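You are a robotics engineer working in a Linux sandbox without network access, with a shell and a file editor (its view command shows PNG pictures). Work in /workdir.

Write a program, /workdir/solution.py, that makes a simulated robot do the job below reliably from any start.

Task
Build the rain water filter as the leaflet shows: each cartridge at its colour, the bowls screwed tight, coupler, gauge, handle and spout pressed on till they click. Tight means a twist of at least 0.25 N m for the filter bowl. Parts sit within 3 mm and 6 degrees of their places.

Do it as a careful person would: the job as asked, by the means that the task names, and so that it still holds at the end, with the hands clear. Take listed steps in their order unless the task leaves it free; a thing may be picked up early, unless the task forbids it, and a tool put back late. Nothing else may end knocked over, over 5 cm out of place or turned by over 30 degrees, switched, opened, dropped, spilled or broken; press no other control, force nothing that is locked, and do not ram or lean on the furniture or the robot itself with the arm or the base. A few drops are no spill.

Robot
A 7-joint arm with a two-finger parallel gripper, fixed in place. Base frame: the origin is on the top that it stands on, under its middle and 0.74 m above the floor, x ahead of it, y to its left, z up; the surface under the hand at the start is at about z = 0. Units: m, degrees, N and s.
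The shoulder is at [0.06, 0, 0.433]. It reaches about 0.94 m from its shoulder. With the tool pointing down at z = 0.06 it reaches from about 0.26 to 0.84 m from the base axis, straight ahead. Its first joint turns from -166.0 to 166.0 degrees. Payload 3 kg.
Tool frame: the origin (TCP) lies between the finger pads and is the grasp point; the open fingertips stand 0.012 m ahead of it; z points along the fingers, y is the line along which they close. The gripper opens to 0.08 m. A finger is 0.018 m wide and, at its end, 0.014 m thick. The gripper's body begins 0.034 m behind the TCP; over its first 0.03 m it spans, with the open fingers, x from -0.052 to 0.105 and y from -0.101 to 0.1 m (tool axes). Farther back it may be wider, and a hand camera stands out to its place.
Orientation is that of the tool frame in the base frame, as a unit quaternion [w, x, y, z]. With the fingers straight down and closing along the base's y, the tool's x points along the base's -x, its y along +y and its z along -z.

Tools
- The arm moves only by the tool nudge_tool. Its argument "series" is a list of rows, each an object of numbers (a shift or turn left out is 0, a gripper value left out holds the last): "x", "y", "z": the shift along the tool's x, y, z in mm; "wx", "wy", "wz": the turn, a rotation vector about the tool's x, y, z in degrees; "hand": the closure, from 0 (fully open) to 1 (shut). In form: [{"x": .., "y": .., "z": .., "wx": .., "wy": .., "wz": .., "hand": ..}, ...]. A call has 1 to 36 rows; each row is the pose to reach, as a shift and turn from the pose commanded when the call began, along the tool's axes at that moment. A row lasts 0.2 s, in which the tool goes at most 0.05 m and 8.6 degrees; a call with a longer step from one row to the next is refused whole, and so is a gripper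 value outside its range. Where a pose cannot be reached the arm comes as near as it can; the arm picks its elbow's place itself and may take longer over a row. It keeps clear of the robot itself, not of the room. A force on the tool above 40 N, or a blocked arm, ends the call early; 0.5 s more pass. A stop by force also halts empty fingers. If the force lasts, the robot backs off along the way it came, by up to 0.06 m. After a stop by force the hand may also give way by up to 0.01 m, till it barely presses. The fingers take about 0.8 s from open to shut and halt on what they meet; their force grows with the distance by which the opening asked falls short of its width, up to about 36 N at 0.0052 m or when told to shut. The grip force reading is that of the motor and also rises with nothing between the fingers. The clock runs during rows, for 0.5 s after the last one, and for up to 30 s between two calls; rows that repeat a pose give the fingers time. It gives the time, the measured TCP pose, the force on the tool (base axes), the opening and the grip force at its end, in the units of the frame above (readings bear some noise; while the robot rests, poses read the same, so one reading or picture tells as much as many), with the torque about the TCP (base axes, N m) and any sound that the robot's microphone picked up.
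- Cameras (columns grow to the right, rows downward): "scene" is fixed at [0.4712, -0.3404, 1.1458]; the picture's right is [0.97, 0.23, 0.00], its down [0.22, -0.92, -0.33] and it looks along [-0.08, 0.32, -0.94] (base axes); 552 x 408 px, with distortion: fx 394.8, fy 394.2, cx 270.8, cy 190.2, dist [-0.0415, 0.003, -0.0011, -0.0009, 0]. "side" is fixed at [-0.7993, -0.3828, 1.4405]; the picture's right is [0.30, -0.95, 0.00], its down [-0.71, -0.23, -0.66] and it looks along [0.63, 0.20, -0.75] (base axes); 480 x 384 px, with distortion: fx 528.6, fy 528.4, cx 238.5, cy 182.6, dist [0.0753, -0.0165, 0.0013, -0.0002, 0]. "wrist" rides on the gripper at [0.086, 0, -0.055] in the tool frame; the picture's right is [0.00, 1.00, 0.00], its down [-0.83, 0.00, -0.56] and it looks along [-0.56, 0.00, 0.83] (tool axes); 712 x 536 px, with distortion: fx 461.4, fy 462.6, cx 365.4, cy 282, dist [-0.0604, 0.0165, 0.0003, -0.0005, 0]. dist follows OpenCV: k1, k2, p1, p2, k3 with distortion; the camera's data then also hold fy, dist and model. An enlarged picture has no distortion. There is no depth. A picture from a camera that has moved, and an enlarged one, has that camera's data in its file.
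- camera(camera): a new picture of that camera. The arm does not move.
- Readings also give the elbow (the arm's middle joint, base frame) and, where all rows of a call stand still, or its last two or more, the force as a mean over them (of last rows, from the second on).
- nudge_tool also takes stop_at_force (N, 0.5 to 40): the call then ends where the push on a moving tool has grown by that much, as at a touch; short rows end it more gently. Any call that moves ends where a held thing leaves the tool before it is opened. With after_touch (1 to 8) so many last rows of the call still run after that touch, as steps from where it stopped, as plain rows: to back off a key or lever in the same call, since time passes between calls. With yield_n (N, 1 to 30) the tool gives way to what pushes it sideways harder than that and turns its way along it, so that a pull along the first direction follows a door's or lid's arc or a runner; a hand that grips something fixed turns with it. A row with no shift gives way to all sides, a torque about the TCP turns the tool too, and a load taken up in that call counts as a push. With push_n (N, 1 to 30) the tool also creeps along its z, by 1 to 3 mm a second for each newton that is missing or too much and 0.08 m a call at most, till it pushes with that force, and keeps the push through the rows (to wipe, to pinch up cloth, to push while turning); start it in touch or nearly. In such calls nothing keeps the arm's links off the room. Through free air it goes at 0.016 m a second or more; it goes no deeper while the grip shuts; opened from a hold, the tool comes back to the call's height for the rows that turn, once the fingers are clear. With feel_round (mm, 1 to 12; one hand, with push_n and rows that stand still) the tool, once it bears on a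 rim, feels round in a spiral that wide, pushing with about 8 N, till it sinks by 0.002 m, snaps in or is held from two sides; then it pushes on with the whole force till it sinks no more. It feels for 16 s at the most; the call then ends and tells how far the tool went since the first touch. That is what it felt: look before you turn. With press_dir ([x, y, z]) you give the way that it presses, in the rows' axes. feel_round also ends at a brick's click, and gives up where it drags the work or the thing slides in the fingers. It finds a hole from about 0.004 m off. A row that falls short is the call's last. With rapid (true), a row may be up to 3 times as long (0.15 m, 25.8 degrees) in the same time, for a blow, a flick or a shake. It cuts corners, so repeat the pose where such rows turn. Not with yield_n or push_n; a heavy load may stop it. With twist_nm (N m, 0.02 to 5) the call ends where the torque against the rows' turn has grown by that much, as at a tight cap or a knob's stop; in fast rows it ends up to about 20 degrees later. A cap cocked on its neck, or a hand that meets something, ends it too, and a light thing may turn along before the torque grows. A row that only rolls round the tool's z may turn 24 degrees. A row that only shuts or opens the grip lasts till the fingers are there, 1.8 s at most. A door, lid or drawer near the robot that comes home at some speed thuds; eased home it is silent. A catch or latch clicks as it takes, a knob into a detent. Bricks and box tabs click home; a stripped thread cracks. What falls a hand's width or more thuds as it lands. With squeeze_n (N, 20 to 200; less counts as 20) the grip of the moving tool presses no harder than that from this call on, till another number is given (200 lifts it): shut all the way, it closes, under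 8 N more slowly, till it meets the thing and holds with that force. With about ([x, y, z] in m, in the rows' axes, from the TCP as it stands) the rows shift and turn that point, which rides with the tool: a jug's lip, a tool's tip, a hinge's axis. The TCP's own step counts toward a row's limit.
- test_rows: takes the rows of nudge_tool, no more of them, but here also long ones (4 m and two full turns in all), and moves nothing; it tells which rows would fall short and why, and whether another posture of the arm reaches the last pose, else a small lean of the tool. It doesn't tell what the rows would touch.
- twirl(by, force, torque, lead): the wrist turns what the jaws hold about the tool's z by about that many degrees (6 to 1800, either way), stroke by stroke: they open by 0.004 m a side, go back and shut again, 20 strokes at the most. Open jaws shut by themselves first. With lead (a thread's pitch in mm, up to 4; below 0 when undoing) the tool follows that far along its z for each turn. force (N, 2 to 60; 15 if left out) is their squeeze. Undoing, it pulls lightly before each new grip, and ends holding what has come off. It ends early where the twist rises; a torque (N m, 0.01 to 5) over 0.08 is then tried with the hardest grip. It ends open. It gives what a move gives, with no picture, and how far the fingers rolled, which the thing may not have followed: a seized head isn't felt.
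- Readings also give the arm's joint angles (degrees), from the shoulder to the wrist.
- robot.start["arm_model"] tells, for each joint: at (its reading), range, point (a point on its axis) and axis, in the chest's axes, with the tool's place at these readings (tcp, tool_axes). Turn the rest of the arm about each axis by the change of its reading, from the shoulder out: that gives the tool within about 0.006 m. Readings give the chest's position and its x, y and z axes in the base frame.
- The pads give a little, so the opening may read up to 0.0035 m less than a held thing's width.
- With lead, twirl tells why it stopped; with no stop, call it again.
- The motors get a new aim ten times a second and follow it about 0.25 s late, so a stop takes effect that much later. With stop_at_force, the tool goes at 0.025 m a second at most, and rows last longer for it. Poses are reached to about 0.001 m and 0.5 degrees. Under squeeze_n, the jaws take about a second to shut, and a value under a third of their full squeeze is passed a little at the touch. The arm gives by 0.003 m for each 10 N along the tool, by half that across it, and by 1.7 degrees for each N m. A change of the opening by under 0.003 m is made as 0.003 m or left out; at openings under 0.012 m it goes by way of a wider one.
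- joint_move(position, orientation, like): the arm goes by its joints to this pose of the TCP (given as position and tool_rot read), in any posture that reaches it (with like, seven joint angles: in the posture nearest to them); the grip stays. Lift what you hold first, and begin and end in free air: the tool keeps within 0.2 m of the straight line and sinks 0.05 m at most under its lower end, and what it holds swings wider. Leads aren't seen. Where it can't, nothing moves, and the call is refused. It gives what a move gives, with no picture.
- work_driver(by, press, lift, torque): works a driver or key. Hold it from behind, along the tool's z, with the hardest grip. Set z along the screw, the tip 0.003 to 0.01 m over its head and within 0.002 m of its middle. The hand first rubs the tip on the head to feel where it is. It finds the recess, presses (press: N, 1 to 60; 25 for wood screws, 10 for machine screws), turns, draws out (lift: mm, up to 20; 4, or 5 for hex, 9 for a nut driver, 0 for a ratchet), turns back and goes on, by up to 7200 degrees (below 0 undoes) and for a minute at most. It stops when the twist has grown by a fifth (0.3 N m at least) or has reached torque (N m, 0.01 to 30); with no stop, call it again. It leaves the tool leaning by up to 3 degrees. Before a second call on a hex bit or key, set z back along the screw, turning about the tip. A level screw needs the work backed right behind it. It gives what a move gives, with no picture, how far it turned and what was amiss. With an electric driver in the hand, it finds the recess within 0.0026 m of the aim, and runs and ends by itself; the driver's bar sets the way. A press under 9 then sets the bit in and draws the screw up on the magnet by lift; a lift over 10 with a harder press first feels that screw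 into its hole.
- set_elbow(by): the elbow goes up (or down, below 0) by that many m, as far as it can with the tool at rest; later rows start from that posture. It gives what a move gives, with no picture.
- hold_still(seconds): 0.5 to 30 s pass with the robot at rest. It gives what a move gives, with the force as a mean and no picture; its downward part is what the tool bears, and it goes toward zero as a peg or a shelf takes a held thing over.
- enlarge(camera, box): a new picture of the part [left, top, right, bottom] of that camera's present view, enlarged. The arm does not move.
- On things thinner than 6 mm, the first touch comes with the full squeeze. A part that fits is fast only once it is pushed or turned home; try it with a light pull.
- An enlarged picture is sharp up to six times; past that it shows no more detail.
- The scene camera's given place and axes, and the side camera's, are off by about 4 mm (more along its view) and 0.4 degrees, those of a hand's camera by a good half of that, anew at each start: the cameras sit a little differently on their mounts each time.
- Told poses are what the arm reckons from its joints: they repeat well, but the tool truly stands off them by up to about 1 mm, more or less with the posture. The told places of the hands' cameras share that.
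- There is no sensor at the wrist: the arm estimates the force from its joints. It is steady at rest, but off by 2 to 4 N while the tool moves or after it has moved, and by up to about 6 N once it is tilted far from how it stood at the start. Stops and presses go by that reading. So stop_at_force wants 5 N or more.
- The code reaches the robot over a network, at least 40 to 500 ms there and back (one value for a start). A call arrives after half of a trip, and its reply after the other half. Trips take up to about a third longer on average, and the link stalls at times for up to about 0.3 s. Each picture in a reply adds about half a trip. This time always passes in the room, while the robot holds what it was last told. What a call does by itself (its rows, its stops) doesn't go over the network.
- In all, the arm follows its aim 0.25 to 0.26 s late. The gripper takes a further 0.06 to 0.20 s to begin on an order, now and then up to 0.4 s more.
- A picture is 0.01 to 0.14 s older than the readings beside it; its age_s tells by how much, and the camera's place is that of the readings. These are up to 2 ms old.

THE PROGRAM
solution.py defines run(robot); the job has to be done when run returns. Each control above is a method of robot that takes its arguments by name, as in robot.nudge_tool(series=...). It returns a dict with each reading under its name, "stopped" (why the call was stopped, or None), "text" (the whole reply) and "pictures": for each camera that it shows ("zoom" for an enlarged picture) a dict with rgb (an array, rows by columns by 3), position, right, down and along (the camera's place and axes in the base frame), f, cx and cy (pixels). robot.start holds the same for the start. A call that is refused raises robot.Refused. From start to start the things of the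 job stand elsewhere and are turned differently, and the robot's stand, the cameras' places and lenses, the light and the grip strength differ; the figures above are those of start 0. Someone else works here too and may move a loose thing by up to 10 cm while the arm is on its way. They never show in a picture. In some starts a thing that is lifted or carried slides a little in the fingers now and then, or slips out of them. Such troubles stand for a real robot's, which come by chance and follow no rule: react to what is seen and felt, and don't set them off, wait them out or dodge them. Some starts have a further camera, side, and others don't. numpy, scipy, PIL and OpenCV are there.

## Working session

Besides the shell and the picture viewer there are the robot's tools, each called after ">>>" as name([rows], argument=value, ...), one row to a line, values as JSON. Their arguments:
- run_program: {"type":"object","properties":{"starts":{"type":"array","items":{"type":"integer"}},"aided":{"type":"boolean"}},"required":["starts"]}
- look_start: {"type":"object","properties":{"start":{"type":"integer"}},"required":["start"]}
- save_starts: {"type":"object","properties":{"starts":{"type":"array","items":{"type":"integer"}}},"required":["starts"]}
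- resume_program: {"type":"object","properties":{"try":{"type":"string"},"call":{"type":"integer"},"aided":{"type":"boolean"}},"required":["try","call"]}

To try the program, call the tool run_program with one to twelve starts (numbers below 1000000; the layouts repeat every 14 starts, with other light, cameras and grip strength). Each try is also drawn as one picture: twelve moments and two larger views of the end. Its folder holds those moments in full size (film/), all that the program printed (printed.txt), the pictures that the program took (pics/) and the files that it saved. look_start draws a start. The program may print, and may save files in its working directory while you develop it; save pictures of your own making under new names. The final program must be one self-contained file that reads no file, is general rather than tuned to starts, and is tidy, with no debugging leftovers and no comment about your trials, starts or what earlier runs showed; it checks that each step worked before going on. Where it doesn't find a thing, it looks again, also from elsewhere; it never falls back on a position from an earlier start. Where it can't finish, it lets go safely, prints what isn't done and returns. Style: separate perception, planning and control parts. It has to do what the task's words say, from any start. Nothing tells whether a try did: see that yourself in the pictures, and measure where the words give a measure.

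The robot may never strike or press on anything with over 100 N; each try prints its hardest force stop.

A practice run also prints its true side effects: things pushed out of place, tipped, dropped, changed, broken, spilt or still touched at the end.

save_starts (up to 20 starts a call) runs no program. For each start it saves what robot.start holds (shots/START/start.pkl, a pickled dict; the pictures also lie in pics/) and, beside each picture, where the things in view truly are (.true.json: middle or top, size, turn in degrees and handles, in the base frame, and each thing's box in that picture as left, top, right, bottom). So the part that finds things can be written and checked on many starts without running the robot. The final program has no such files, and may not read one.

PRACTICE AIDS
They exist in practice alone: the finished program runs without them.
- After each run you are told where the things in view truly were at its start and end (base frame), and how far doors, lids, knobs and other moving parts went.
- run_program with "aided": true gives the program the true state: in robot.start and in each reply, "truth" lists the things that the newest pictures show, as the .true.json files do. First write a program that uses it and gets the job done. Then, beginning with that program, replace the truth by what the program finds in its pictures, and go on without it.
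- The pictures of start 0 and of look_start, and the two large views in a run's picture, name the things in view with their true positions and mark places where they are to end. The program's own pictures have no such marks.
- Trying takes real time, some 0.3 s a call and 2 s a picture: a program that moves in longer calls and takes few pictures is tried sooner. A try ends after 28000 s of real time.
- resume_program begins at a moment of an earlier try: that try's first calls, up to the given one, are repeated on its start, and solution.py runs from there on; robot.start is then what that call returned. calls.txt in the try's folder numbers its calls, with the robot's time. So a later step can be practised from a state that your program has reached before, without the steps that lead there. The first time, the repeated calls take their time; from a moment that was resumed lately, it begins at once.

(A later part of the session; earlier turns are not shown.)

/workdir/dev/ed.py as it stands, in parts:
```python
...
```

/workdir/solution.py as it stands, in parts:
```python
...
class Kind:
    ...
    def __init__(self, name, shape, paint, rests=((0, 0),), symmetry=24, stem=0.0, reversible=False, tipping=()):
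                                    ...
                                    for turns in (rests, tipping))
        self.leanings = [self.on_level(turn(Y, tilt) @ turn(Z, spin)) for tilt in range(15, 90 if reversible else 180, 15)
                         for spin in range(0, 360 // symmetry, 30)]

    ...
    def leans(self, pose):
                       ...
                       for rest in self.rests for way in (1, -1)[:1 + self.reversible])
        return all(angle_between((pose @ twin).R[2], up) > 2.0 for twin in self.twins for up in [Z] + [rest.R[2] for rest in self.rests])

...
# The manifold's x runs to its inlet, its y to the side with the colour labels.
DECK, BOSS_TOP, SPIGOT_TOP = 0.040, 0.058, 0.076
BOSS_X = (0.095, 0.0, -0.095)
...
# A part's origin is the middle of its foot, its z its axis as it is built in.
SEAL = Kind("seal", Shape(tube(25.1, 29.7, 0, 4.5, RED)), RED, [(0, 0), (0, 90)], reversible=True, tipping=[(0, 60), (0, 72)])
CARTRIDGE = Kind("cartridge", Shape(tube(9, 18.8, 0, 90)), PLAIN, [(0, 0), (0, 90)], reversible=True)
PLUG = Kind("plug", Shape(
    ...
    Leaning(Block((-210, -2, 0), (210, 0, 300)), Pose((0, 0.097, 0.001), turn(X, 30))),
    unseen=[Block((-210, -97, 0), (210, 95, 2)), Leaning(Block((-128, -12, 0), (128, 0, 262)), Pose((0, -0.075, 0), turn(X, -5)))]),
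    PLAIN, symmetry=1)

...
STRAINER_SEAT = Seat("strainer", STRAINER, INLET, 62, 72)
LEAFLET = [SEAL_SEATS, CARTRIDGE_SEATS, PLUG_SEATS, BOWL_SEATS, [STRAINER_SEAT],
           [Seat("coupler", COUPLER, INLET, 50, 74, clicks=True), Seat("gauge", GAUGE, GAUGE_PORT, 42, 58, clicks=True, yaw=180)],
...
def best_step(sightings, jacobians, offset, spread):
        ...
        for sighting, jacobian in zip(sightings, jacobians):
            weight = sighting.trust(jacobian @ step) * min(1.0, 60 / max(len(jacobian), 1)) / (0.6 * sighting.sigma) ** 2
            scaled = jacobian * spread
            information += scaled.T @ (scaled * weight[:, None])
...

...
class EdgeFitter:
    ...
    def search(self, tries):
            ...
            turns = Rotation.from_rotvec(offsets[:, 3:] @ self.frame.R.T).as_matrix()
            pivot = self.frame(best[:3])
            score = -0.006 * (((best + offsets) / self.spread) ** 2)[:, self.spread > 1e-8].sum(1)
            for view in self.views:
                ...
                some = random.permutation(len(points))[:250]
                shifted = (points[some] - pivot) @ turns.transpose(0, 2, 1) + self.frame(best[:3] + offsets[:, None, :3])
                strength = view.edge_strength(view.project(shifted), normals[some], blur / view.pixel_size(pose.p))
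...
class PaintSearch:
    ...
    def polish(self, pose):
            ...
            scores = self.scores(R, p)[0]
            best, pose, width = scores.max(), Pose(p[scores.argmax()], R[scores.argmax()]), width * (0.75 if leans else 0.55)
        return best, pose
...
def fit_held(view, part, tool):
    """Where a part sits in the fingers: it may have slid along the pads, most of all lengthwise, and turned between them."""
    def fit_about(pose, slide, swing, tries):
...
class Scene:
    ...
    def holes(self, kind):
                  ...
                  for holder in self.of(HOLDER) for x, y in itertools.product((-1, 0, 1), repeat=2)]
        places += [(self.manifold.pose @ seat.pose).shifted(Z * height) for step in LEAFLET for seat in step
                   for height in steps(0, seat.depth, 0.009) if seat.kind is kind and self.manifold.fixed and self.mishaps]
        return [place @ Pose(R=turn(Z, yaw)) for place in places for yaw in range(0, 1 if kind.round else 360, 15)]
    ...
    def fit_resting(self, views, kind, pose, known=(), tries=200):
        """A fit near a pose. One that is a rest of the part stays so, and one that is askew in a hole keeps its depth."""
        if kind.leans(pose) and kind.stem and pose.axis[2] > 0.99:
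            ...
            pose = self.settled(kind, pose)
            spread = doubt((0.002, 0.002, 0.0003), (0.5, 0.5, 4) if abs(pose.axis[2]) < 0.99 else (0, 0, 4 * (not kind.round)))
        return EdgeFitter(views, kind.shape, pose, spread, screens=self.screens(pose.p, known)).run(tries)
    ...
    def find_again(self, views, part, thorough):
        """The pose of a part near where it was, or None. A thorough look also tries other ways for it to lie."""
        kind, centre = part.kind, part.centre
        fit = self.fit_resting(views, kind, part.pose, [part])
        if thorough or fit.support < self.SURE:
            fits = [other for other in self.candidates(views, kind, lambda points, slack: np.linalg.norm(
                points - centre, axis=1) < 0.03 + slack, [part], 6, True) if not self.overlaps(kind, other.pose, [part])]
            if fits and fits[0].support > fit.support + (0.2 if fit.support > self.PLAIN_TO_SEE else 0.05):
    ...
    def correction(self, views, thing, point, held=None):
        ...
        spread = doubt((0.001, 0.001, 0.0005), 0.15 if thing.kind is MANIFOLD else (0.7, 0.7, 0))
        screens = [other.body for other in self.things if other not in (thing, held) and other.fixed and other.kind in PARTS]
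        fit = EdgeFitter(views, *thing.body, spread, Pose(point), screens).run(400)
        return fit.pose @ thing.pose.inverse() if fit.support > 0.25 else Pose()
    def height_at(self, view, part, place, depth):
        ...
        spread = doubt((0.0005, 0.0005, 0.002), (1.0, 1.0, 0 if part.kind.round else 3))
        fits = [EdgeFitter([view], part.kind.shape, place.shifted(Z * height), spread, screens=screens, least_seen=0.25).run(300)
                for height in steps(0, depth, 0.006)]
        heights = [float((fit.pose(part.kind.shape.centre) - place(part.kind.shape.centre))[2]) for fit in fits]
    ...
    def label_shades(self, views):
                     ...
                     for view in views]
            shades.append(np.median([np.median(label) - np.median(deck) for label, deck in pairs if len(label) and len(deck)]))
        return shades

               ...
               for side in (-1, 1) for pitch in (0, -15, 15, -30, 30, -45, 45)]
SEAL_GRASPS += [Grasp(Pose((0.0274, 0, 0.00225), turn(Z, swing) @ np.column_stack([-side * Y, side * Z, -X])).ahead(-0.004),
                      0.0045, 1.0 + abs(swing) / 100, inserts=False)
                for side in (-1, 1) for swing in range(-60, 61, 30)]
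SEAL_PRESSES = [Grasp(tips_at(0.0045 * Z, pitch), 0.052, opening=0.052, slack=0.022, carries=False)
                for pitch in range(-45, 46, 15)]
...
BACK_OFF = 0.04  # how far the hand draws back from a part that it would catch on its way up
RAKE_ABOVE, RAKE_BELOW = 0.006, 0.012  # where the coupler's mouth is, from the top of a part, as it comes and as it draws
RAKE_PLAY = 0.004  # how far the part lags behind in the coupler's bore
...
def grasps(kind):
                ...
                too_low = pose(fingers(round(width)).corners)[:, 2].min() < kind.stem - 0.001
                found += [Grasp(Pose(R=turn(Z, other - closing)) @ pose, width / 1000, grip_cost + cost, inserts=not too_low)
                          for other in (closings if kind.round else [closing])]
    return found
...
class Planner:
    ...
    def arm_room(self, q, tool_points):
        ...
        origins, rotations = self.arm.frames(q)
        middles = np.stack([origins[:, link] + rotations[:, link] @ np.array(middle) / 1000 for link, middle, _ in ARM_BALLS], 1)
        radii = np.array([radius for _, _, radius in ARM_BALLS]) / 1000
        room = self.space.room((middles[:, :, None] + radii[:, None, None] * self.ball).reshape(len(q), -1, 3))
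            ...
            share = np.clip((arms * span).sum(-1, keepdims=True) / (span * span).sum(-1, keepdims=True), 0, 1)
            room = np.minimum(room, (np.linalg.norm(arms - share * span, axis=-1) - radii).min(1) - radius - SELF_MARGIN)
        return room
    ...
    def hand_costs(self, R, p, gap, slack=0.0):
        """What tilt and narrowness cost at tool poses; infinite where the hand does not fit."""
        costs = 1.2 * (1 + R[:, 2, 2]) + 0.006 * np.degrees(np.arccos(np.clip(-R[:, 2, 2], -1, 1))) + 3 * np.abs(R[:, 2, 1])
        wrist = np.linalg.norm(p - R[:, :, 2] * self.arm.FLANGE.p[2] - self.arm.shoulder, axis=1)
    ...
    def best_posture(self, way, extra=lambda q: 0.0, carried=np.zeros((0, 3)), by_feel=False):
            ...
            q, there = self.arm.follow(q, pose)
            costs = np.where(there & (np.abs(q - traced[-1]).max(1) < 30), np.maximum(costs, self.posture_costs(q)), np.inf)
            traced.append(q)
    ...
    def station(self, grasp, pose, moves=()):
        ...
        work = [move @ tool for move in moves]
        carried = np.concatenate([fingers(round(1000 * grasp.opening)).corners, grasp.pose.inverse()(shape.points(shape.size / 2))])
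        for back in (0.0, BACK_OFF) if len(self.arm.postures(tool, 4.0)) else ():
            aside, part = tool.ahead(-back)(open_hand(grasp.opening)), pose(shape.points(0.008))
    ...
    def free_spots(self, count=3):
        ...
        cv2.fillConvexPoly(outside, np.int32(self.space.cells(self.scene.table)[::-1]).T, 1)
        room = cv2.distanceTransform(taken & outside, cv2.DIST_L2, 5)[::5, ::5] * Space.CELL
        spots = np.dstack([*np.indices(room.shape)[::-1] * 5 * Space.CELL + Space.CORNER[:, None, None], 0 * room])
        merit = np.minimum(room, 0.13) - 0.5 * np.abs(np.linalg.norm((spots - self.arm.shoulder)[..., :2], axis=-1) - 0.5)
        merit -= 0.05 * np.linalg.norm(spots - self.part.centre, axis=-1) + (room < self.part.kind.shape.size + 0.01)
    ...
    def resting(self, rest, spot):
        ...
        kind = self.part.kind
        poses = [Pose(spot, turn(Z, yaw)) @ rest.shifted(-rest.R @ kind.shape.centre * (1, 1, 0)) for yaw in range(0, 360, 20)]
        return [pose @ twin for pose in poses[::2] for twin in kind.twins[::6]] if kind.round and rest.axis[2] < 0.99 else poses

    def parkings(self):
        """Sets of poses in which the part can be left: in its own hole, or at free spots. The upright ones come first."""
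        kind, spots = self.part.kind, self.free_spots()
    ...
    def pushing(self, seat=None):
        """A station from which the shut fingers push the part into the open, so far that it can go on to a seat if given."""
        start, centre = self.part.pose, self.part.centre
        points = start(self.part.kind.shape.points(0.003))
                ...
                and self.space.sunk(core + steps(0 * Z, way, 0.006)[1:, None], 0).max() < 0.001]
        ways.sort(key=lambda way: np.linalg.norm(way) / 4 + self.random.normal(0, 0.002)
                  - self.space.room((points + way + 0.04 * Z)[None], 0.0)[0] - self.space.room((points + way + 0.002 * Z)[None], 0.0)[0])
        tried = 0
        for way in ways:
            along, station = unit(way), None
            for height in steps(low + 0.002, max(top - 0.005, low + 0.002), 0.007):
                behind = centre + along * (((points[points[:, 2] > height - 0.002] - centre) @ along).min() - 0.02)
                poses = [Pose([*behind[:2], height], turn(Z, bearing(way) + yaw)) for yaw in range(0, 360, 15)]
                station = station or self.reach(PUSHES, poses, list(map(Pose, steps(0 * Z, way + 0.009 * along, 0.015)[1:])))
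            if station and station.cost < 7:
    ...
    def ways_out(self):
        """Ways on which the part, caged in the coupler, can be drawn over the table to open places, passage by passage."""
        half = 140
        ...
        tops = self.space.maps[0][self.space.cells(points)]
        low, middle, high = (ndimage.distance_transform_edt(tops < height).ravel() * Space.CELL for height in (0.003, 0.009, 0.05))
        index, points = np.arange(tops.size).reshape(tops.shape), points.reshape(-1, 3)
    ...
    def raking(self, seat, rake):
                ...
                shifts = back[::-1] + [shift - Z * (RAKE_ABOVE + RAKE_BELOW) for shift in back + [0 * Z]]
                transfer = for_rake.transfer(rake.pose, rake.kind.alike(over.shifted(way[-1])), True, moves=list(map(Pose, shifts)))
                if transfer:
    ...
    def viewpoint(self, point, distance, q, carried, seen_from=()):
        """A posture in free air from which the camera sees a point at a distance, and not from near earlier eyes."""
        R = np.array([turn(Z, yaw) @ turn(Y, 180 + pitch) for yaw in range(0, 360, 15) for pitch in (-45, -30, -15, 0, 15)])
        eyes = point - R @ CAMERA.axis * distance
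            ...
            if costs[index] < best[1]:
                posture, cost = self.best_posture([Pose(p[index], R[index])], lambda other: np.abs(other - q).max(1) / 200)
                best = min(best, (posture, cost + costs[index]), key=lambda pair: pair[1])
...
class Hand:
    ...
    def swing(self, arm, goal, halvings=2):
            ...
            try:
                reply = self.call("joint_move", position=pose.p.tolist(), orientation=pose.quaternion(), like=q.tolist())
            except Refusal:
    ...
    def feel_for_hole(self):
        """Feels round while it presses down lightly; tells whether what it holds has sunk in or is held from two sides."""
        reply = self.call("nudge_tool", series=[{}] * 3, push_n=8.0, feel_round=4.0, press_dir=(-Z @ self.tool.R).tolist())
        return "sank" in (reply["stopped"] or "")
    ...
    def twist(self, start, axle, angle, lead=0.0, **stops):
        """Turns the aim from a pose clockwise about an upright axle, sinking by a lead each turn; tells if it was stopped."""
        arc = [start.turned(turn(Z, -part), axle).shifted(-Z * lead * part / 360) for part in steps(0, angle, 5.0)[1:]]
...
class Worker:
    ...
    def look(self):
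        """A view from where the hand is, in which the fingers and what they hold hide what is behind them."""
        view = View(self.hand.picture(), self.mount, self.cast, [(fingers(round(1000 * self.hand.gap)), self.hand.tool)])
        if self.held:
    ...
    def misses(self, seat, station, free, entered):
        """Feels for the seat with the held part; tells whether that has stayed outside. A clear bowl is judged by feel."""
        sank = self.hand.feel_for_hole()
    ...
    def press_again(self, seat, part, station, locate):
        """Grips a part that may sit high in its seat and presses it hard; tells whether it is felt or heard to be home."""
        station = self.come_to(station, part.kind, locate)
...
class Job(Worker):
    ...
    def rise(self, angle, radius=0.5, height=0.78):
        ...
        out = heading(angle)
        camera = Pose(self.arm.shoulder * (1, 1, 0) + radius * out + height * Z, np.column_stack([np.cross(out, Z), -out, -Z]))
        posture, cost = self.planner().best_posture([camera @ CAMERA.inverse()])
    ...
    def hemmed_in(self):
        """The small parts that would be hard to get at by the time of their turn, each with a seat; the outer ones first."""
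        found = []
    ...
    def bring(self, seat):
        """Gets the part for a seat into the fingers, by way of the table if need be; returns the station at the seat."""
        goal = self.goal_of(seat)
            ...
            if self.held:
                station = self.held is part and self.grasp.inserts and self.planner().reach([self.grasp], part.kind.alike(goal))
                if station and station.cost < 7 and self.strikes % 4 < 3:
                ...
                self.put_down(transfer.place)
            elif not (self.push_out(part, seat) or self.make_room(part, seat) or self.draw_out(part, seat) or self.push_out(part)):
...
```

```bash
cd /workdir && cp -r src /tmp/src_before && cat > /tmp/wrap.py <<'E'
exec(open('/workdir/dev/ed.py').read())
sub('c','''        self.leanings = [self.on_level(turn(Y, tilt) @ turn(Z, spin)) for tilt in range(15, 90 if reversible else 180, 15)
                         for spin in range(0, 360 // symmetry, 30)]''','''        self.leanings = [self.on_level(turn(Y, tilt) @ turn(Z, spin))
                         for tilt in range(15, 90 if reversible else 180, 15) for spin in range(0, 360 // symmetry, 30)]''')
sub('c','''        return all(angle_between((pose @ twin).R[2], up) > 2.0 for twin in self.twins for up in [Z] + [rest.R[2] for rest in self.rests])''',
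'''        ups = [Z] + [rest.R[2] for rest in self.rests]
        return all(angle_between((pose @ twin).R[2], up) > 2.0 for twin in self.twins for up in ups)''')
sub('c','''RED, [(0, 0), (0, 90)], reversible=True, tipping=[(0, 60), (0, 72)])''','''RED, [(0, 0), (0, 90)], reversible=True,
            tipping=[(0, 60), (0, 72)])''')
sub('c','''(210, 95, 2)), Leaning(''','''(210, 95, 2)),
            Leaning(''')
between('c','LEAFLET = [','','''LEAFLET = [  # the steps in their order, each with its seats
    SEAL_SEATS, CARTRIDGE_SEATS, PLUG_SEATS, BOWL_SEATS, [STRAINER_SEAT],
    [Seat("coupler", COUPLER, INLET, 50, 74, clicks=True),
     Seat("gauge", GAUGE, GAUGE_PORT, 42, 58, clicks=True, yaw=180)],
    [Seat("spout", SPOUT, SPOUT_PORT, 44, 62, clicks=True, yaw=90),
     Seat("handle", HANDLE, TAP_STEM, 52, 64, clicks=True)]]
''')
sub('c','DECK, BOSS_TOP, SPIGOT_TOP = 0.040, 0.058, 0.076','DECK = 0.040')
sub('e','''            weight = sighting.trust(jacobian @ step) * min(1.0, 60 / max(len(jacobian), 1)) / (0.6 * sighting.sigma) ** 2
''','''            share = min(1.0, 60 / max(len(jacobian), 1))
            weight = sighting.trust(jacobian @ step) * share / (0.6 * sighting.sigma) ** 2
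''')
sub('e','''            pivot = self.frame(best[:3])
''','''            pivot, pivots = self.frame(best[:3]), self.frame(best[:3] + offsets[:, None, :3])
''')
sub('e','''turns.transpose(0, 2, 1) + self.frame(best[:3] + offsets[:, None, :3])''','''turns.transpose(0, 2, 1) + pivots''')
sub('f','''            best, pose, width = scores.max(), Pose(p[scores.argmax()], R[scores.argmax()]), width * (0.75 if leans else 0.55)''',
'''            best, pose = scores.max(), Pose(p[scores.argmax()], R[scores.argmax()])
            width *= 0.75 if leans else 0.55''')
sub('g','''"""Where a part sits in the fingers: it may have slid along the pads, most of all lengthwise, and turned between them."""''',
'''"""Where a part sits in the fingers: it may have slid along the pads, mostly lengthwise, and turned between them."""''')
sub('g','''        places += [(self.manifold.pose @ seat.pose).shifted(Z * height) for step in LEAFLET for seat in step
                   for height in steps(0, seat.depth, 0.009) if seat.kind is kind and self.manifold.fixed and self.mishaps]''',
'''        if self.mishaps and self.manifold.fixed:
            places += [(self.manifold.pose @ seat.pose).shifted(Z * height) for step in LEAFLET for seat in step
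                       for height in steps(0, seat.depth, 0.009) if seat.kind is kind]''')
sub('g','''"""A fit near a pose. One that is a rest of the part stays so, and one that is askew in a hole keeps its depth."""''',
'''"""A fit near a pose. A rest of the part stays one, and a pose that is askew in a hole keeps its depth."""''')
sub('g','''            spread = doubt((0.002, 0.002, 0.0003), (0.5, 0.5, 4) if abs(pose.axis[2]) < 0.99 else (0, 0, 4 * (not kind.round)))''',
'''            turns = (0.5, 0.5, 4) if abs(pose.axis[2]) < 0.99 else (0, 0, 4 * (not kind.round))
            spread = doubt((0.002, 0.002, 0.0003), turns)''')
sub('g','''        kind, centre = part.kind, part.centre
        fit = self.fit_resting(views, kind, part.pose, [part])''','''        def near(points, slack):
            return np.linalg.norm(points - centre, axis=1) < 0.03 + slack

        kind, centre = part.kind, part.centre
        fit = self.fit_resting(views, kind, part.pose, [part])''')
sub('g','''            fits = [other for other in self.candidates(views, kind, lambda points, slack: np.linalg.norm(
                points - centre, axis=1) < 0.03 + slack, [part], 6, True) if not self.overlaps(kind, other.pose, [part])]''',
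'''            fits = [other for other in self.candidates(views, kind, near, [part], keep=6, leaning=True)
                    if not self.overlaps(kind, other.pose, [part])]''')
sub('g','''        screens = [other.body for other in self.things if other not in''','''        screens = [other.body for other in self.things
                   if other not in''')
sub('g','''        fits = [EdgeFitter([view], part.kind.shape, place.shifted(Z * height), spread, screens=screens, least_seen=0.25).run(300)
                for height in steps(0, depth, 0.006)]''','''        guesses = [place.shifted(Z * height) for height in steps(0, depth, 0.006)]
        fits = [EdgeFitter([view], part.kind.shape, guess, spread, screens=screens, least_seen=0.25).run(300)
                for guess in guesses]''')
sub('g','''            shades.append(np.median([np.median(label) - np.median(deck) for label, deck in pairs if len(label) and len(deck)]))''',
'''            shades.append(np.median([np.median(label) - np.median(deck)
                                     for label, deck in pairs if len(label) and len(deck)]))''')
between('h','SEAL_GRASPS += [','SEAL_PRESSES','''SEAL_GRASPS += [Grasp(Pose((0.0274, 0, 0.00225), R).ahead(-0.004), 0.0045, 1.0 + abs(swing) / 100, inserts=False)
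                for side in (-1, 1) for swing in range(-60, 61, 30)
                for R in [turn(Z, swing) @ np.column_stack([-side * Y, side * Z, -X])]]
''')
sub('h','''# where the coupler's mouth is, from the top of a part, as it comes and as it draws''','''# the coupler's mouth, from the top of a part, as it comes and as it draws''')
sub('h','''                found += [Grasp(Pose(R=turn(Z, other - closing)) @ pose, width / 1000, grip_cost + cost, inserts=not too_low)
                          for other in (closings if kind.round else [closing])]''','''                poses = [Pose(R=turn(Z, other - closing)) @ pose for other in (closings if kind.round else [closing])]
                found += [Grasp(pose, width / 1000, grip_cost + cost, inserts=not too_low) for pose in poses]''')
sub('h','''np.array(middle) / 1000 for link, middle, _ in ARM_BALLS], 1)''','''np.array(middle) / 1000
                            for link, middle, _ in ARM_BALLS], 1)''')
sub('h','''            room = np.minimum(room, (np.linalg.norm(arms - share * span, axis=-1) - radii).min(1) - radius - SELF_MARGIN)''',
'''            gaps = np.linalg.norm(arms - share * span, axis=-1) - radii
            room = np.minimum(room, gaps.min(1) - radius - SELF_MARGIN)''')
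sub('h','''        costs = 1.2 * (1 + R[:, 2, 2]) + 0.006 * np.degrees(np.arccos(np.clip(-R[:, 2, 2], -1, 1))) + 3 * np.abs(R[:, 2, 1])''',
'''        tilt = np.degrees(np.arccos(np.clip(-R[:, 2, 2], -1, 1)))
        costs = 1.2 * (1 + R[:, 2, 2]) + 0.006 * tilt + 3 * np.abs(R[:, 2, 1])''')
sub('h','''            costs = np.where(there & (np.abs(q - traced[-1]).max(1) < 30), np.maximum(costs, self.posture_costs(q)), np.inf)''',
'''            smooth = np.abs(q - traced[-1]).max(1) < 30
            costs = np.where(there & smooth, np.maximum(costs, self.posture_costs(q)), np.inf)''')
sub('h','''.corners, grasp.pose.inverse()(shape.points(shape.size / 2))])''','''.corners,
                                  grasp.pose.inverse()(shape.points(shape.size / 2))])''')
sub('h','''        merit = np.minimum(room, 0.13) - 0.5 * np.abs(np.linalg.norm((spots - self.arm.shoulder)[..., :2], axis=-1) - 0.5)''',
'''        reach = np.linalg.norm((spots - self.arm.shoulder)[..., :2], axis=-1)
        merit = np.minimum(room, 0.13) - 0.5 * np.abs(reach - 0.5)''')
between('h','''        poses = [Pose(spot, turn(Z, yaw)) @ rest.shifted(''','    def parkings','''        centred = rest.shifted(-rest.R @ kind.shape.centre * (1, 1, 0))
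        poses = [Pose(spot, turn(Z, yaw)) @ centred for yaw in range(0, 360, 20)]
        if kind.round and rest.axis[2] < 0.99:
            return [pose @ twin for pose in poses[::2] for twin in kind.twins[::6]]
        return poses

''')
sub('h','''"""Sets of poses in which the part can be left: in its own hole, or at free spots. The upright ones come first."""''',
'''"""Sets of poses in which the part can be left, in its own hole or at free spots; the upright ones first."""''')
sub('h','''"""A station from which the shut fingers push the part into the open, so far that it can go on to a seat if given."""
''','''"""A station from which the shut fingers push the part into the open; with a seat, so that it can go there."""
        def cost(way):
            rooms = [self.space.room((points + way + lift * Z)[None], 0.0)[0] for lift in (0.04, 0.002)]
            return np.linalg.norm(way) / 4 + self.random.normal(0, 0.002) - sum(rooms)

''')
between('h','''        ways.sort(key=lambda way: np.linalg.norm(way) / 4''','''            along, station = unit(way)''','''        tried = 0
        for way in sorted(ways, key=cost):
''')
sub('h','''            along, station = unit(way), None
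''','''            along, station = unit(way), None
            moves = list(map(Pose, steps(0 * Z, way + 0.009 * along, 0.015)[1:]))
''')
sub('h','''self.reach(PUSHES, poses, list(map(Pose, steps(0 * Z, way + 0.009 * along, 0.015)[1:])))''','''self.reach(PUSHES, poses, moves)''')
sub('h','''"""Ways on which the part, caged in the coupler, can be drawn over the table to open places, passage by passage."""''',
'''"""Ways on which the part, caged in the coupler, can be drawn to open places; one passage after another."""''')
sub('h','''* Space.CELL for height in (0.003, 0.009, 0.05))''','''* Space.CELL
                             for height in (0.003, 0.009, 0.05))''')
sub('h','''                transfer = for_rake.transfer(rake.pose, rake.kind.alike(over.shifted(way[-1])), True, moves=list(map(Pose, shifts)))''',
'''                entries = rake.kind.alike(over.shifted(way[-1]))
                transfer = for_rake.transfer(rake.pose, entries, True, moves=list(map(Pose, shifts)))''')
sub('h','''for yaw in range(0, 360, 15) for pitch in (-45, -30, -15, 0, 15)])''','''for yaw in range(0, 360, 15) for pitch in range(-45, 16, 15)])''')
sub('h','''                posture, cost = self.best_posture([Pose(p[index], R[index])], lambda other: np.abs(other - q).max(1) / 200)''',
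'''                way = [Pose(p[index], R[index])]
                posture, cost = self.best_posture(way, lambda other: np.abs(other - q).max(1) / 200)''')
sub('i','''                reply = self.call("joint_move", position=pose.p.tolist(), orientation=pose.quaternion(), like=q.tolist())''',
'''                reply = self.call("joint_move", position=list(map(float, pose.p)), orientation=pose.quaternion(),
                                  like=list(map(float, q)))''')
sub('i','''"""Feels round while it presses down lightly; tells whether what it holds has sunk in or is held from two sides."""
        reply = self.call("nudge_tool", series=[{}] * 3, push_n=8.0, feel_round=4.0, press_dir=(-Z @ self.tool.R).tolist())''',
'''"""Feels round while it presses down lightly; tells whether what it holds has found a hole."""
        down = (-Z @ self.tool.R).tolist()
        reply = self.call("nudge_tool", series=[{}] * 3, push_n=8.0, feel_round=4.0, press_dir=down)''')
sub('i','''"""Turns the aim from a pose clockwise about an upright axle, sinking by a lead each turn; tells if it was stopped."""''',
'''"""Turns clockwise from a pose about an upright axle, sinking by a lead each turn; tells if it was stopped."""''')
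sub('j','''        view = View(self.hand.picture(), self.mount, self.cast, [(fingers(round(1000 * self.hand.gap)), self.hand.tool)])''',
'''        jaws = fingers(round(1000 * self.hand.gap)), self.hand.tool
        view = View(self.hand.picture(), self.mount, self.cast, [jaws])''')
sub('j','''"""Feels for the seat with the held part; tells whether that has stayed outside. A clear bowl is judged by feel."""''',
'''"""Feels for the seat with the held part; tells whether that has stayed outside. A bowl is judged by feel."""''')
sub('j','''"""Grips a part that may sit high in its seat and presses it hard; tells whether it is felt or heard to be home."""''',
'''"""Grips a part that sits high in its seat and presses it hard; tells whether it is felt or heard to be home."""''')
sub('k','''        camera = Pose(self.arm.shoulder * (1, 1, 0) + radius * out + height * Z, np.column_stack([np.cross(out, Z), -out, -Z]))''',
'''        eye = self.arm.shoulder * (1, 1, 0) + radius * out + height * Z
        camera = Pose(eye, np.column_stack([np.cross(out, Z), -out, -Z]))''')
sub('k','''"""The small parts that would be hard to get at by the time of their turn, each with a seat; the outer ones first."""''',
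'''"""The small parts that would be hard to get at when their turn comes, each with a seat; the outer ones first."""''')
sub('k','''"""Gets the part for a seat into the fingers, by way of the table if need be; returns the station at the seat."""''',
'''"""Gets the part for a seat into the fingers, by way of the table if need be; returns the seat's station."""''')
sub('k','''                station = self.held is part and self.grasp.inserts and self.planner().reach([self.grasp], part.kind.alike(goal))''',
'''                fit = self.held is part and self.grasp.inserts
                station = fit and self.planner().reach([self.grasp], part.kind.alike(goal))''')
sub('k','''            elif not (self.push_out(part, seat) or self.make_room(part, seat) or self.draw_out(part, seat) or self.push_out(part)):''',
'''            elif not (self.push_out(part, seat) or self.make_room(part, seat) or self.draw_out(part, seat)
                      or self.push_out(part)):''')
sub('k','''"""Whether the part in a seat was felt or heard to go home, and is seen there. It is lost if no view shows it."""''',
'''"""Whether the part in a seat was felt or heard to go home and is seen there; it is lost if it is not seen."""''')
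E
python /tmp/wrap.py && awk 'length>120{print FILENAME":"FNR": "$0}' src/*.py | sed 's#src/##'; python dev/build.py final && python dev/lint.py; python -m pyflakes solution.py 2>&1 | head
```

```text
k_job.py:176:         """The small parts that would be hard to get at when their turn comes, each with a seat; the outer ones first."""
once: ['__call__', '__matmul__']
2954 lines; >120: 1 >130: 0 max 121
[]
python3.13: No module named pyflakes
```

```bash
cd /workdir && python - <<'E'
exec(open('dev/ed.py').read())
sub('k','"""The small parts that would be hard to get at when their turn comes, each with a seat; the outer ones first."""','"""The small parts that would be hard to get at when their turn comes, each with a seat; outer ones first."""')
E
cat > dev/drops.py <<'E'

# practice only: lets chosen parts fall once, to exercise the recovery
_R = np.random.default_rng()
_TODO = [STRAINER, COUPLER, GAUGE, SPOUT, HANDLE]
_enter = Worker.enter
def _enter2(s, station):
    if s.held and s.held.kind in _TODO and len(s.built) >= 12:
        _TODO.remove(s.held.kind); where = _R.choice(['start', 'mid', 'mid', 'end'])
        if where == 'end': s.go(station.posture)
        if where == 'mid':
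            stops = s.planner().route(s.hand.q, station.posture, s.carried())
            if stops:
                k = _R.integers(len(stops))
                for stop in stops[:k]: s.hand.swing(s.arm, stop)
                s.hand.swing(s.arm, s.hand.q + (stops[k] - s.hand.q) * _R.uniform(.3, .9))
        print('DROP', s.held.kind.name, where, (s.hand.tool.p * 1000).round())
        s.hand.open_to(min(s.hand.gap + 0.012, 0.08)); s.hand.call('hold_still', seconds=1.0); s.hand.shut()
        s.check_hold()
    return _enter(s, station)
Worker.enter = _enter2
def _build_all(s):
    while s.open_seats():
        seat = s.next_seat()
        if s.attempt(seat.name, s.build, seat): s.shunned.clear()
        else:
            s.setbacks[seat] += 1
            if s.setbacks[seat] >= 7:
                print('GIVEN UP', seat.name)
                if len(s.built) < 12: return False
                s.built[seat] = None; s.begun.pop(seat, None); _S['gave'] = 1
    return 'gave' not in _S
Job.build_all = _build_all
E
python dev/build.py dev extra=dev/drops.py && timeout 500 python dev/t4.py 10 && K=spout,coupler,strainer timeout 400 python dev/t5.py 4
```

```text
10  sea:0.3+0.5(0) sea:0.1+0.4(0) sea:0.1+0.5(0) car:0.0 car:0.1 car:0.4{3} plu:0.6 plu:3.0(11>30) plu:0.3 bow:2.7(30>60)+1.3(0)/150 bow:1.2:2.9(45>45)+1.4(0)/150 bow:2.1(45>45)+1.5(0)/150 str:2.1(15>15) cou:1.3(30>30) gau:2.6(45>45):0.5{3} spo:2.8(30>30)[29s] han:3.2(45>45) 51s
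4 spout 94: 2.4>0 3.8>0 | 94: 2.4>0 4.3>0 32s
4 coupler 0: 0.9>0 | 90: 1.9>0 1s
4 strainer 0: 0.6>0 | 65: 1.3>0 | 104: 3.0>0 1s
```

>>> run_program(starts=[98,100,102,105,108,111])

```text
start 98: the program ran to its end; ended at 1499 s after 646 calls; force stops 0; side effects: none; picture: runs/042_start98/film.png
truly, at the start (base frame, m): bowl seal middle [0.58, 0.041, 0.018], turned -145.0 degrees; mesh cartridge middle [0.751, 0.2, 0.045], turned -179.0 degrees; cartridge plug middle [0.172, 0.025, 0.014], turned -131.0 degrees; bowl seal middle [0.502, -0.013, 0.018], turned -145.0 degrees; sediment cartridge middle [0.682, 0.086, 0.045], turned -41.0 degrees; cartridge plug middle [0.335, -0.185, 0.014], turned -76.0 degrees; bowl seal middle [0.424, -0.068, 0.018], turned -145.0 degrees; carbon cartridge middle [0.525, 0.295, 0.045], turned -40.0 degrees; cartridge plug middle [0.15, -0.37, 0.014], turned -161.0 degrees; filter bowl middle [0.616, 0.222, 0.065], turned -173.0 degrees; filter bowl middle [0.732, 0.352, 0.029], turned -59.0 degrees; filter bowl middle [0.881, 0.241, 0.029], turned -100.0 degrees; hose coupler middle [0.221, -0.177, 0.062], turned -131.0 degrees; pressure gauge middle [0.133, -0.183, 0.028], turned -131.0 degrees; tap handle middle [0.093, -0.23, 0.041], turned -131.0 degrees; swan neck spout middle [0.12, -0.293, 0.085], turned -41.0 degrees
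truly, at the end (base frame, m): bowl seal middle [0.446, 0.141, 0.042], turned -93.0 degrees; mesh cartridge middle [0.445, 0.141, 0.103], turned -108.0 degrees; cartridge plug middle [0.31, 0.007, 0.152], turned 155.0 degrees; bowl seal middle [0.378, 0.074, 0.042], turned -15.0 degrees; sediment cartridge middle [0.378, 0.074, 0.103], turned -30.0 degrees; cartridge plug middle [0.377, 0.073, 0.152], turned -24.0 degrees; bowl seal middle [0.311, 0.008, 0.042], turned -51.0 degrees; carbon cartridge middle [0.311, 0.007, 0.103], turned -126.0 degrees; cartridge plug middle [0.445, 0.141, 0.152], turned -42.0 degrees; inlet strainer middle [0.091, -0.385, 0.014], turned -139.0 degrees; filter bowl middle [0.311, 0.007, 0.11], turned 77.0 degrees; filter bowl middle [0.378, 0.074, 0.11], turned 177.0 degrees; filter bowl middle [0.906, 0.232, 0.029], turned -8.0 degrees; hose coupler middle [0.38, 0.379, 0.037], turned -53.0 degrees; pressure gauge middle [0.133, -0.183, 0.028], turned -131.0 degrees; tap handle middle [0.093, -0.23, 0.041], turned -131.0 degrees
bowl 3: it has slipped out of the fingers
bowl 1: it lies otherwise than it seemed
bowl 1: it has slipped out of the fingers
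bowl 1: the hand cannot get at it
bowl 1: the hand cannot get at it
bowl 1: the hand cannot get at it
bowl 1: the hand cannot get at it
bowl 1: the hand cannot get at it
GIVEN UP bowl 1
Not done: bowl 1, strainer, coupler, gauge, spout, handle

start 100: the program ran to its end; ended at 4593 s after 2243 calls; force stops 3, the hardest at 72 N; side effects: wf gauge on the floor; picture: runs/042_start100/film.png
truly, at the start (base frame, m): bowl seal middle [0.364, 0.267, 0.018], turned -100.0 degrees; mesh cartridge middle [0.254, 0.526, 0.045], turned -7.0 degrees; cartridge plug middle [0.141, -0.165, 0.014], turned -84.0 degrees; bowl seal middle [0.348, 0.173, 0.018], turned -100.0 degrees; sediment cartridge middle [0.321, 0.373, 0.045], turned 5.0 degrees; cartridge plug middle [0.408, -0.076, 0.014], turned 98.0 degrees; bowl seal middle [0.332, 0.08, 0.018], turned -100.0 degrees; carbon cartridge middle [0.026, 0.282, 0.045], turned -175.0 degrees; cartridge plug middle [0.059, -0.336, 0.029], turned -97.0 degrees; inlet strainer middle [0.4, -0.227, 0.014], turned 30.0 degrees; filter bowl middle [-0.033, 0.404, 0.029], turned -8.0 degrees; filter bowl middle [0.089, 0.565, 0.029], turned 86.0 degrees; filter bowl middle [0.346, 0.571, 0.029], turned 78.0 degrees; hose coupler middle [0.197, -0.228, 0.062], turned -97.0 degrees; pressure gauge middle [0.128, -0.282, 0.028], turned -97.0 degrees; tap handle middle [0.12, -0.344, 0.041], turned -97.0 degrees
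truly, at the end (base frame, m): bowl seal middle [0.214, 0.215, 0.042], turned 123.0 degrees; mesh cartridge middle [0.215, 0.215, 0.103], turned -12.0 degrees; cartridge plug middle [0.215, 0.024, 0.152], turned -7.0 degrees; bowl seal middle [0.215, 0.12, 0.042], turned -72.0 degrees; sediment cartridge middle [0.215, 0.12, 0.103], turned 11.0 degrees; cartridge plug middle [0.214, 0.119, 0.152], turned 149.0 degrees; bowl seal middle [0.214, 0.025, 0.042], turned 6.0 degrees; carbon cartridge middle [0.215, 0.025, 0.103], turned 75.0 degrees; cartridge plug middle [0.214, 0.215, 0.152], turned 82.0 degrees; inlet strainer middle [0.243, 0.299, 0.076], turned 36.0 degrees; filter bowl middle [0.215, 0.025, 0.11], turned 163.0 degrees; filter bowl middle [0.215, 0.12, 0.11], turned -138.0 degrees; filter bowl middle [0.215, 0.215, 0.11], turned -122.0 degrees; hose coupler middle [0.243, 0.3, 0.087], turned 111.0 degrees; tap handle middle [0.245, -0.048, 0.068], turned -90.0 degrees; swan neck spout middle [0.164, -0.073, 0.123], turned -66.0 degrees
seal 3: the fingers closed to 0 mm
cartridge 3: it has shifted in the fingers
DROP strainer start [ 399. -228.  162.]
strainer: it has slipped out of the fingers
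coupler: it has slipped out of the fingers
coupler: something is in the way
coupler: something is in the way
coupler: something is in the way
DROP gauge mid [515. 327. 373.]
gauge: it has slipped out of the fingers
gauge: it is not to be found
gauge: it is not to be found
gauge: it is not to be found
gauge: it is not to be found
gauge: it is not to be found
gauge: it is not to be found
GIVEN UP gauge
DROP spout mid [431. 160. 387.]
spout: it has slipped out of the fingers
spout: it lies otherwise than it seemed
spout: something is in the way
spout: no way there
spout: no way there
DROP handle start [ 112. -341.  172.]
handle: it has slipped out of the fingers
handle: something is in the way
handle: something is in the way
handle: something is in the way
handle: something is in the way
spout: it lies otherwise than it seemed
The filter is built.

start 102: the program ran to its end; ended at 2491 s after 1104 calls; force stops 0; side effects: none; picture: runs/042_start102/film.png
truly, at the start (base frame, m): bowl seal middle [0.512, 0.045, 0.018], turned -135.0 degrees; mesh cartridge middle [0.575, 0.121, 0.045], turned -112.0 degrees; cartridge plug middle [0.322, -0.165, 0.014], turned 64.0 degrees; bowl seal middle [0.445, -0.023, 0.018], turned -135.0 degrees; sediment cartridge middle [0.628, 0.212, 0.045], turned -161.0 degrees; cartridge plug middle [0.239, 0.068, 0.014], turned -138.0 degrees; bowl seal middle [0.378, -0.09, 0.018], turned -135.0 degrees; carbon cartridge middle [0.479, 0.328, 0.045], turned 58.0 degrees; cartridge plug middle [0.181, 0.027, 0.014], turned 85.0 degrees; inlet strainer middle [0.451, -0.133, 0.014], turned 86.0 degrees; filter bowl middle [0.586, 0.452, 0.029], turned -118.0 degrees; filter bowl middle [0.657, 0.328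, 0.065], turned -110.0 degrees; filter bowl middle [0.771, 0.4, 0.029], turned 101.0 degrees; hose coupler middle [0.245, -0.241, 0.062], turned -140.0 degrees; pressure gauge middle [0.157, -0.234, 0.028], turned -140.0 degrees; tap handle middle [0.11, -0.274, 0.041], turned -140.0 degrees
truly, at the end (base frame, m): bowl seal middle [0.446, 0.142, 0.042], turned 89.0 degrees; mesh cartridge middle [0.445, 0.141, 0.103], turned 16.0 degrees; cartridge plug middle [0.446, 0.141, 0.152], turned 172.0 degrees; bowl seal middle [0.378, 0.074, 0.042], turned 29.0 degrees; sediment cartridge middle [0.378, 0.074, 0.103], turned -5.0 degrees; cartridge plug middle [0.312, 0.007, 0.152], turned 41.0 degrees; bowl seal middle [0.31, 0.008, 0.042], turned -89.0 degrees; carbon cartridge middle [0.312, 0.008, 0.103], turned 44.0 degrees; cartridge plug middle [0.378, 0.073, 0.152], turned 45.0 degrees; inlet strainer middle [0.526, 0.182, 0.076], turned 139.0 degrees; filter bowl middle [0.378, 0.074, 0.11], turned -167.0 degrees; filter bowl middle [0.311, 0.007, 0.11], turned -113.0 degrees; filter bowl middle [0.445, 0.142, 0.11], turned -167.0 degrees; hose coupler middle [0.525, 0.182, 0.087], turned 29.0 degrees; pressure gauge middle [0.486, 0.221, 0.061], turned -135.0 degrees; tap handle middle [0.281, -0.066, 0.068], turned -136.0 degrees
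DROP strainer mid [645. 212. 295.]
strainer: it has slipped out of the fingers
strainer: it lies otherwise than it seemed
DROP coupler start [ 361. -400.  164.]
coupler: it has slipped out of the fingers
DROP gauge start [ 158. -234.  162.]
gauge: it has slipped out of the fingers
DROP spout mid [ 270. -115.  294.]
spout: it has slipped out of the fingers
spout: the hand cannot get at it
spout: the hand cannot get at it
spout: the hand cannot get at it
spout: the hand cannot get at it
DROP handle end [285. -69. 164.]
handle: it has slipped out of the fingers
spout: the hand cannot get at it
spout: the hand cannot get at it
GIVEN UP spout
The filter is built.

start 105: the program ran to its end; ended at 778 s after 395 calls; force stops 1, the hardest at 44 N; side effects: none; picture: runs/042_start105/film.png
truly, at the start (base frame, m): bowl seal middle [0.349, 0.141, 0.018], turned -95.0 degrees; mesh cartridge middle [0.287, 0.466, 0.045], turned 130.0 degrees; cartridge plug middle [0.414, -0.208, 0.014], turned -113.0 degrees; bowl seal middle [0.34, 0.046, 0.018], turned -95.0 degrees; sediment cartridge middle [0.211, 0.435, 0.045], turned -147.0 degrees; cartridge plug middle [0.247, -0.123, 0.014], turned 128.0 degrees; bowl seal middle [0.331, -0.049, 0.018], turned -95.0 degrees; carbon cartridge middle [0.076, 0.329, 0.045], turned 131.0 degrees; cartridge plug middle [0.368, -0.322, 0.014], turned 23.0 degrees; filter bowl middle [0.041, 0.484, 0.029], turned -150.0 degrees; filter bowl middle [0.211, 0.583, 0.029], turned 49.0 degrees; filter bowl middle [0.439, 0.414, 0.065], turned -102.0 degrees; hose coupler middle [0.232, -0.246, 0.062], turned -111.0 degrees; pressure gauge middle [0.152, -0.283, 0.028], turned -111.0 degrees; tap handle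 middle [0.13, -0.341, 0.041], turned -111.0 degrees; swan neck spout middle [0.177, -0.39, 0.085], turned -21.0 degrees
truly, at the end (base frame, m): bowl seal middle [0.216, 0.12, 0.042], turned -45.0 degrees; mesh cartridge middle [0.287, 0.466, 0.045], turned 130.0 degrees; cartridge plug middle [0.414, -0.208, 0.014], turned -113.0 degrees; bowl seal middle [0.215, 0.025, 0.049], turned -99.0 degrees; sediment cartridge middle [0.211, 0.435, 0.045], turned -147.0 degrees; cartridge plug middle [0.002, -0.471, 0.014], turned -83.0 degrees; bowl seal middle [0.222, 0.215, 0.054], turned 9.0 degrees; carbon cartridge middle [0.076, 0.329, 0.045], turned 131.0 degrees; cartridge plug middle [0.368, -0.322, 0.014], turned 23.0 degrees; filter bowl middle [0.041, 0.484, 0.029], turned -150.0 degrees; filter bowl middle [0.211, 0.583, 0.029], turned 49.0 degrees; filter bowl middle [0.439, 0.414, 0.065], turned -102.0 degrees; hose coupler middle [0.232, -0.246, 0.062], turned -111.0 degrees; pressure gauge middle [0.152, -0.283, 0.028], turned -111.0 degrees; tap handle middle [0.13, -0.341, 0.041], turned -111.0 degrees; swan neck spout middle [0.177, -0.39, 0.085], turned -21.0 degrees
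seal 3: it has shifted in the fingers
seal 3: it is not yet home
seal 3: it is not yet home
seal 3: it is not yet home
seal 3: it is not yet home
seal 1: it has slipped out of the fingers
seal 1: the hand cannot get at it
seal 1: the hand cannot get at it
seal 1: the hand cannot get at it
seal 1: the hand cannot get at it
seal 3: it is not yet home
seal 3: it is not yet home
GIVEN UP seal 3
Not done: seal 1, seal 3, cartridge 1, cartridge 2, cartridge 3, plug 1, plug 2, plug 3, bowl 1, bowl 2, bowl 3, strainer, coupler, gauge, spout, handle

start 108: the program ran to its end; ended at 2970 s after 1265 calls; force stops 0; side effects: none; picture: runs/042_start108/film.png
truly, at the start (base frame, m): bowl seal middle [0.572, -0.323, 0.018], turned -175.0 degrees; mesh cartridge middle [0.804, -0.217, 0.045], turned -153.0 degrees; cartridge plug middle [0.178, -0.409, 0.014], turned -122.0 degrees; bowl seal middle [0.477, -0.332, 0.018], turned -175.0 degrees; sediment cartridge middle [0.675, -0.319, 0.045], turned 11.0 degrees; cartridge plug middle [0.189, -0.175, 0.014], turned 118.0 degrees; bowl seal middle [0.383, -0.341, 0.018], turned -175.0 degrees; carbon cartridge middle [0.685, -0.086, 0.045], turned 172.0 degrees; cartridge plug middle [0.225, -0.301, 0.014], turned -7.0 degrees; inlet strainer middle [0.313, -0.349, 0.014], turned -127.0 degrees; filter bowl middle [0.879, -0.114, 0.029], turned -29.0 degrees; filter bowl middle [0.889, -0.3, 0.065], turned -161.0 degrees; filter bowl middle [0.806, -0.347, 0.029], turned 119.0 degrees; hose coupler middle [0.128, -0.277, 0.062], turned -177.0 degrees; pressure gauge middle [0.063, -0.218, 0.028], turned -177.0 degrees; tap handle middle [0.001, -0.221, 0.041], turned -177.0 degrees
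truly, at the end (base frame, m): bowl seal middle [0.565, -0.216, 0.042], turned -116.0 degrees; mesh cartridge middle [0.564, -0.215, 0.103], turned -176.0 degrees; cartridge plug middle [0.565, -0.216, 0.152], turned -119.0 degrees; bowl seal middle [0.47, -0.215, 0.042], turned 8.0 degrees; sediment cartridge middle [0.47, -0.215, 0.103], turned 68.0 degrees; cartridge plug middle [0.471, -0.215, 0.152], turned -101.0 degrees; bowl seal middle [0.376, -0.216, 0.042], turned 47.0 degrees; carbon cartridge middle [0.374, -0.215, 0.103], turned 134.0 degrees; cartridge plug middle [0.374, -0.215, 0.152], turned -144.0 degrees; inlet strainer middle [0.65, -0.243, 0.076], turned 39.0 degrees; filter bowl middle [0.47, -0.215, 0.11], turned 141.0 degrees; filter bowl middle [0.565, -0.215, 0.11], turned 173.0 degrees; filter bowl middle [0.375, -0.215, 0.11], turned 88.0 degrees; hose coupler middle [0.65, -0.243, 0.087], turned -139.0 degrees; pressure gauge middle [0.65, -0.187, 0.061], turned 179.0 degrees; tap handle middle [0.302, -0.245, 0.068], turned -1.0 degrees
DROP strainer start [ 312. -351.  164.]
strainer: it has slipped out of the fingers
DROP coupler end [ 650. -244.  184.]
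coupler: it has slipped out of the fingers
gauge: it has slipped out of the fingers
DROP gauge start [  68. -224.  164.]
gauge: it has slipped out of the fingers
DROP spout end [ 275. -212.  276.]
spout: it has slipped out of the fingers
spout: it does not come upright
DROP handle mid [  36. -330.  194.]
handle: it has slipped out of the fingers
The filter is built.

start 111: the program ran to its end; ended at 715 s after 288 calls; force stops 0; side effects: none; picture: runs/042_start111/film.png
truly, at the start (base frame, m): bowl seal middle [0.374, 0.284, 0.018], turned -101.0 degrees; mesh cartridge middle [0.257, 0.42, 0.045], turned 113.0 degrees; cartridge plug middle [0.367, -0.31, 0.014], turned -125.0 degrees; bowl seal middle [0.356, 0.19, 0.018], turned -101.0 degrees; sediment cartridge middle [0.387, 0.408, 0.045], turned 172.0 degrees; cartridge plug middle [0.402, -0.218, 0.014], turned -173.0 degrees; bowl seal middle [0.338, 0.097, 0.018], turned -101.0 degrees; carbon cartridge middle [0.068, 0.355, 0.045], turned -123.0 degrees; cartridge plug middle [0.333, -0.066, 0.014], turned 178.0 degrees; inlet strainer middle [0.409, -0.056, 0.014], turned -160.0 degrees; filter bowl middle [0.15, 0.54, 0.029], turned 89.0 degrees; filter bowl middle [0.258, 0.563, 0.029], turned 66.0 degrees; filter bowl middle [0.411, 0.512, 0.029], turned -137.0 degrees; hose coupler middle [0.262, -0.173, 0.062], turned -89.0 degrees; pressure gauge middle [0.201, -0.236, 0.028], turned -89.0 degrees; tap handle middle [0.201, -0.298, 0.041], turned -89.0 degrees
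truly, at the end (base frame, m): bowl seal middle [0.667, 0.441, 0.002], turned 164.0 degrees; mesh cartridge middle [0.257, 0.42, 0.045], turned 113.0 degrees; cartridge plug middle [0.367, -0.31, 0.014], turned -125.0 degrees; bowl seal middle [0.215, 0.119, 0.042], turned -120.0 degrees; sediment cartridge middle [0.387, 0.408, 0.045], turned 172.0 degrees; cartridge plug middle [0.402, -0.218, 0.014], turned -173.0 degrees; bowl seal middle [0.214, 0.025, 0.042], turned -128.0 degrees; carbon cartridge middle [0.068, 0.355, 0.045], turned -123.0 degrees; cartridge plug middle [0.333, -0.066, 0.014], turned 178.0 degrees; inlet strainer middle [0.409, -0.056, 0.014], turned -160.0 degrees; filter bowl middle [0.15, 0.54, 0.029], turned 89.0 degrees; filter bowl middle [0.258, 0.563, 0.029], turned 66.0 degrees; filter bowl middle [0.411, 0.512, 0.029], turned -137.0 degrees; hose coupler middle [0.262, -0.173, 0.062], turned -89.0 degrees; pressure gauge middle [0.201, -0.236, 0.028], turned -89.0 degrees; tap handle middle [0.201, -0.298, 0.041], turned -89.0 degrees
seal 3: it has shifted in the fingers
seal 1: it has slipped out of the fingers
seal 1: it is not where it was
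seal 1: something is in the way
seal 1: something is in the way
seal 1: something is in the way
seal 1: something is in the way
seal 1: something is in the way
GIVEN UP seal 1
Not done: seal 1, cartridge 1, cartridge 2, cartridge 3, plug 1, plug 2, plug 3, bowl 1, bowl 2, bowl 3, strainer, coupler, gauge, spout, handle
```

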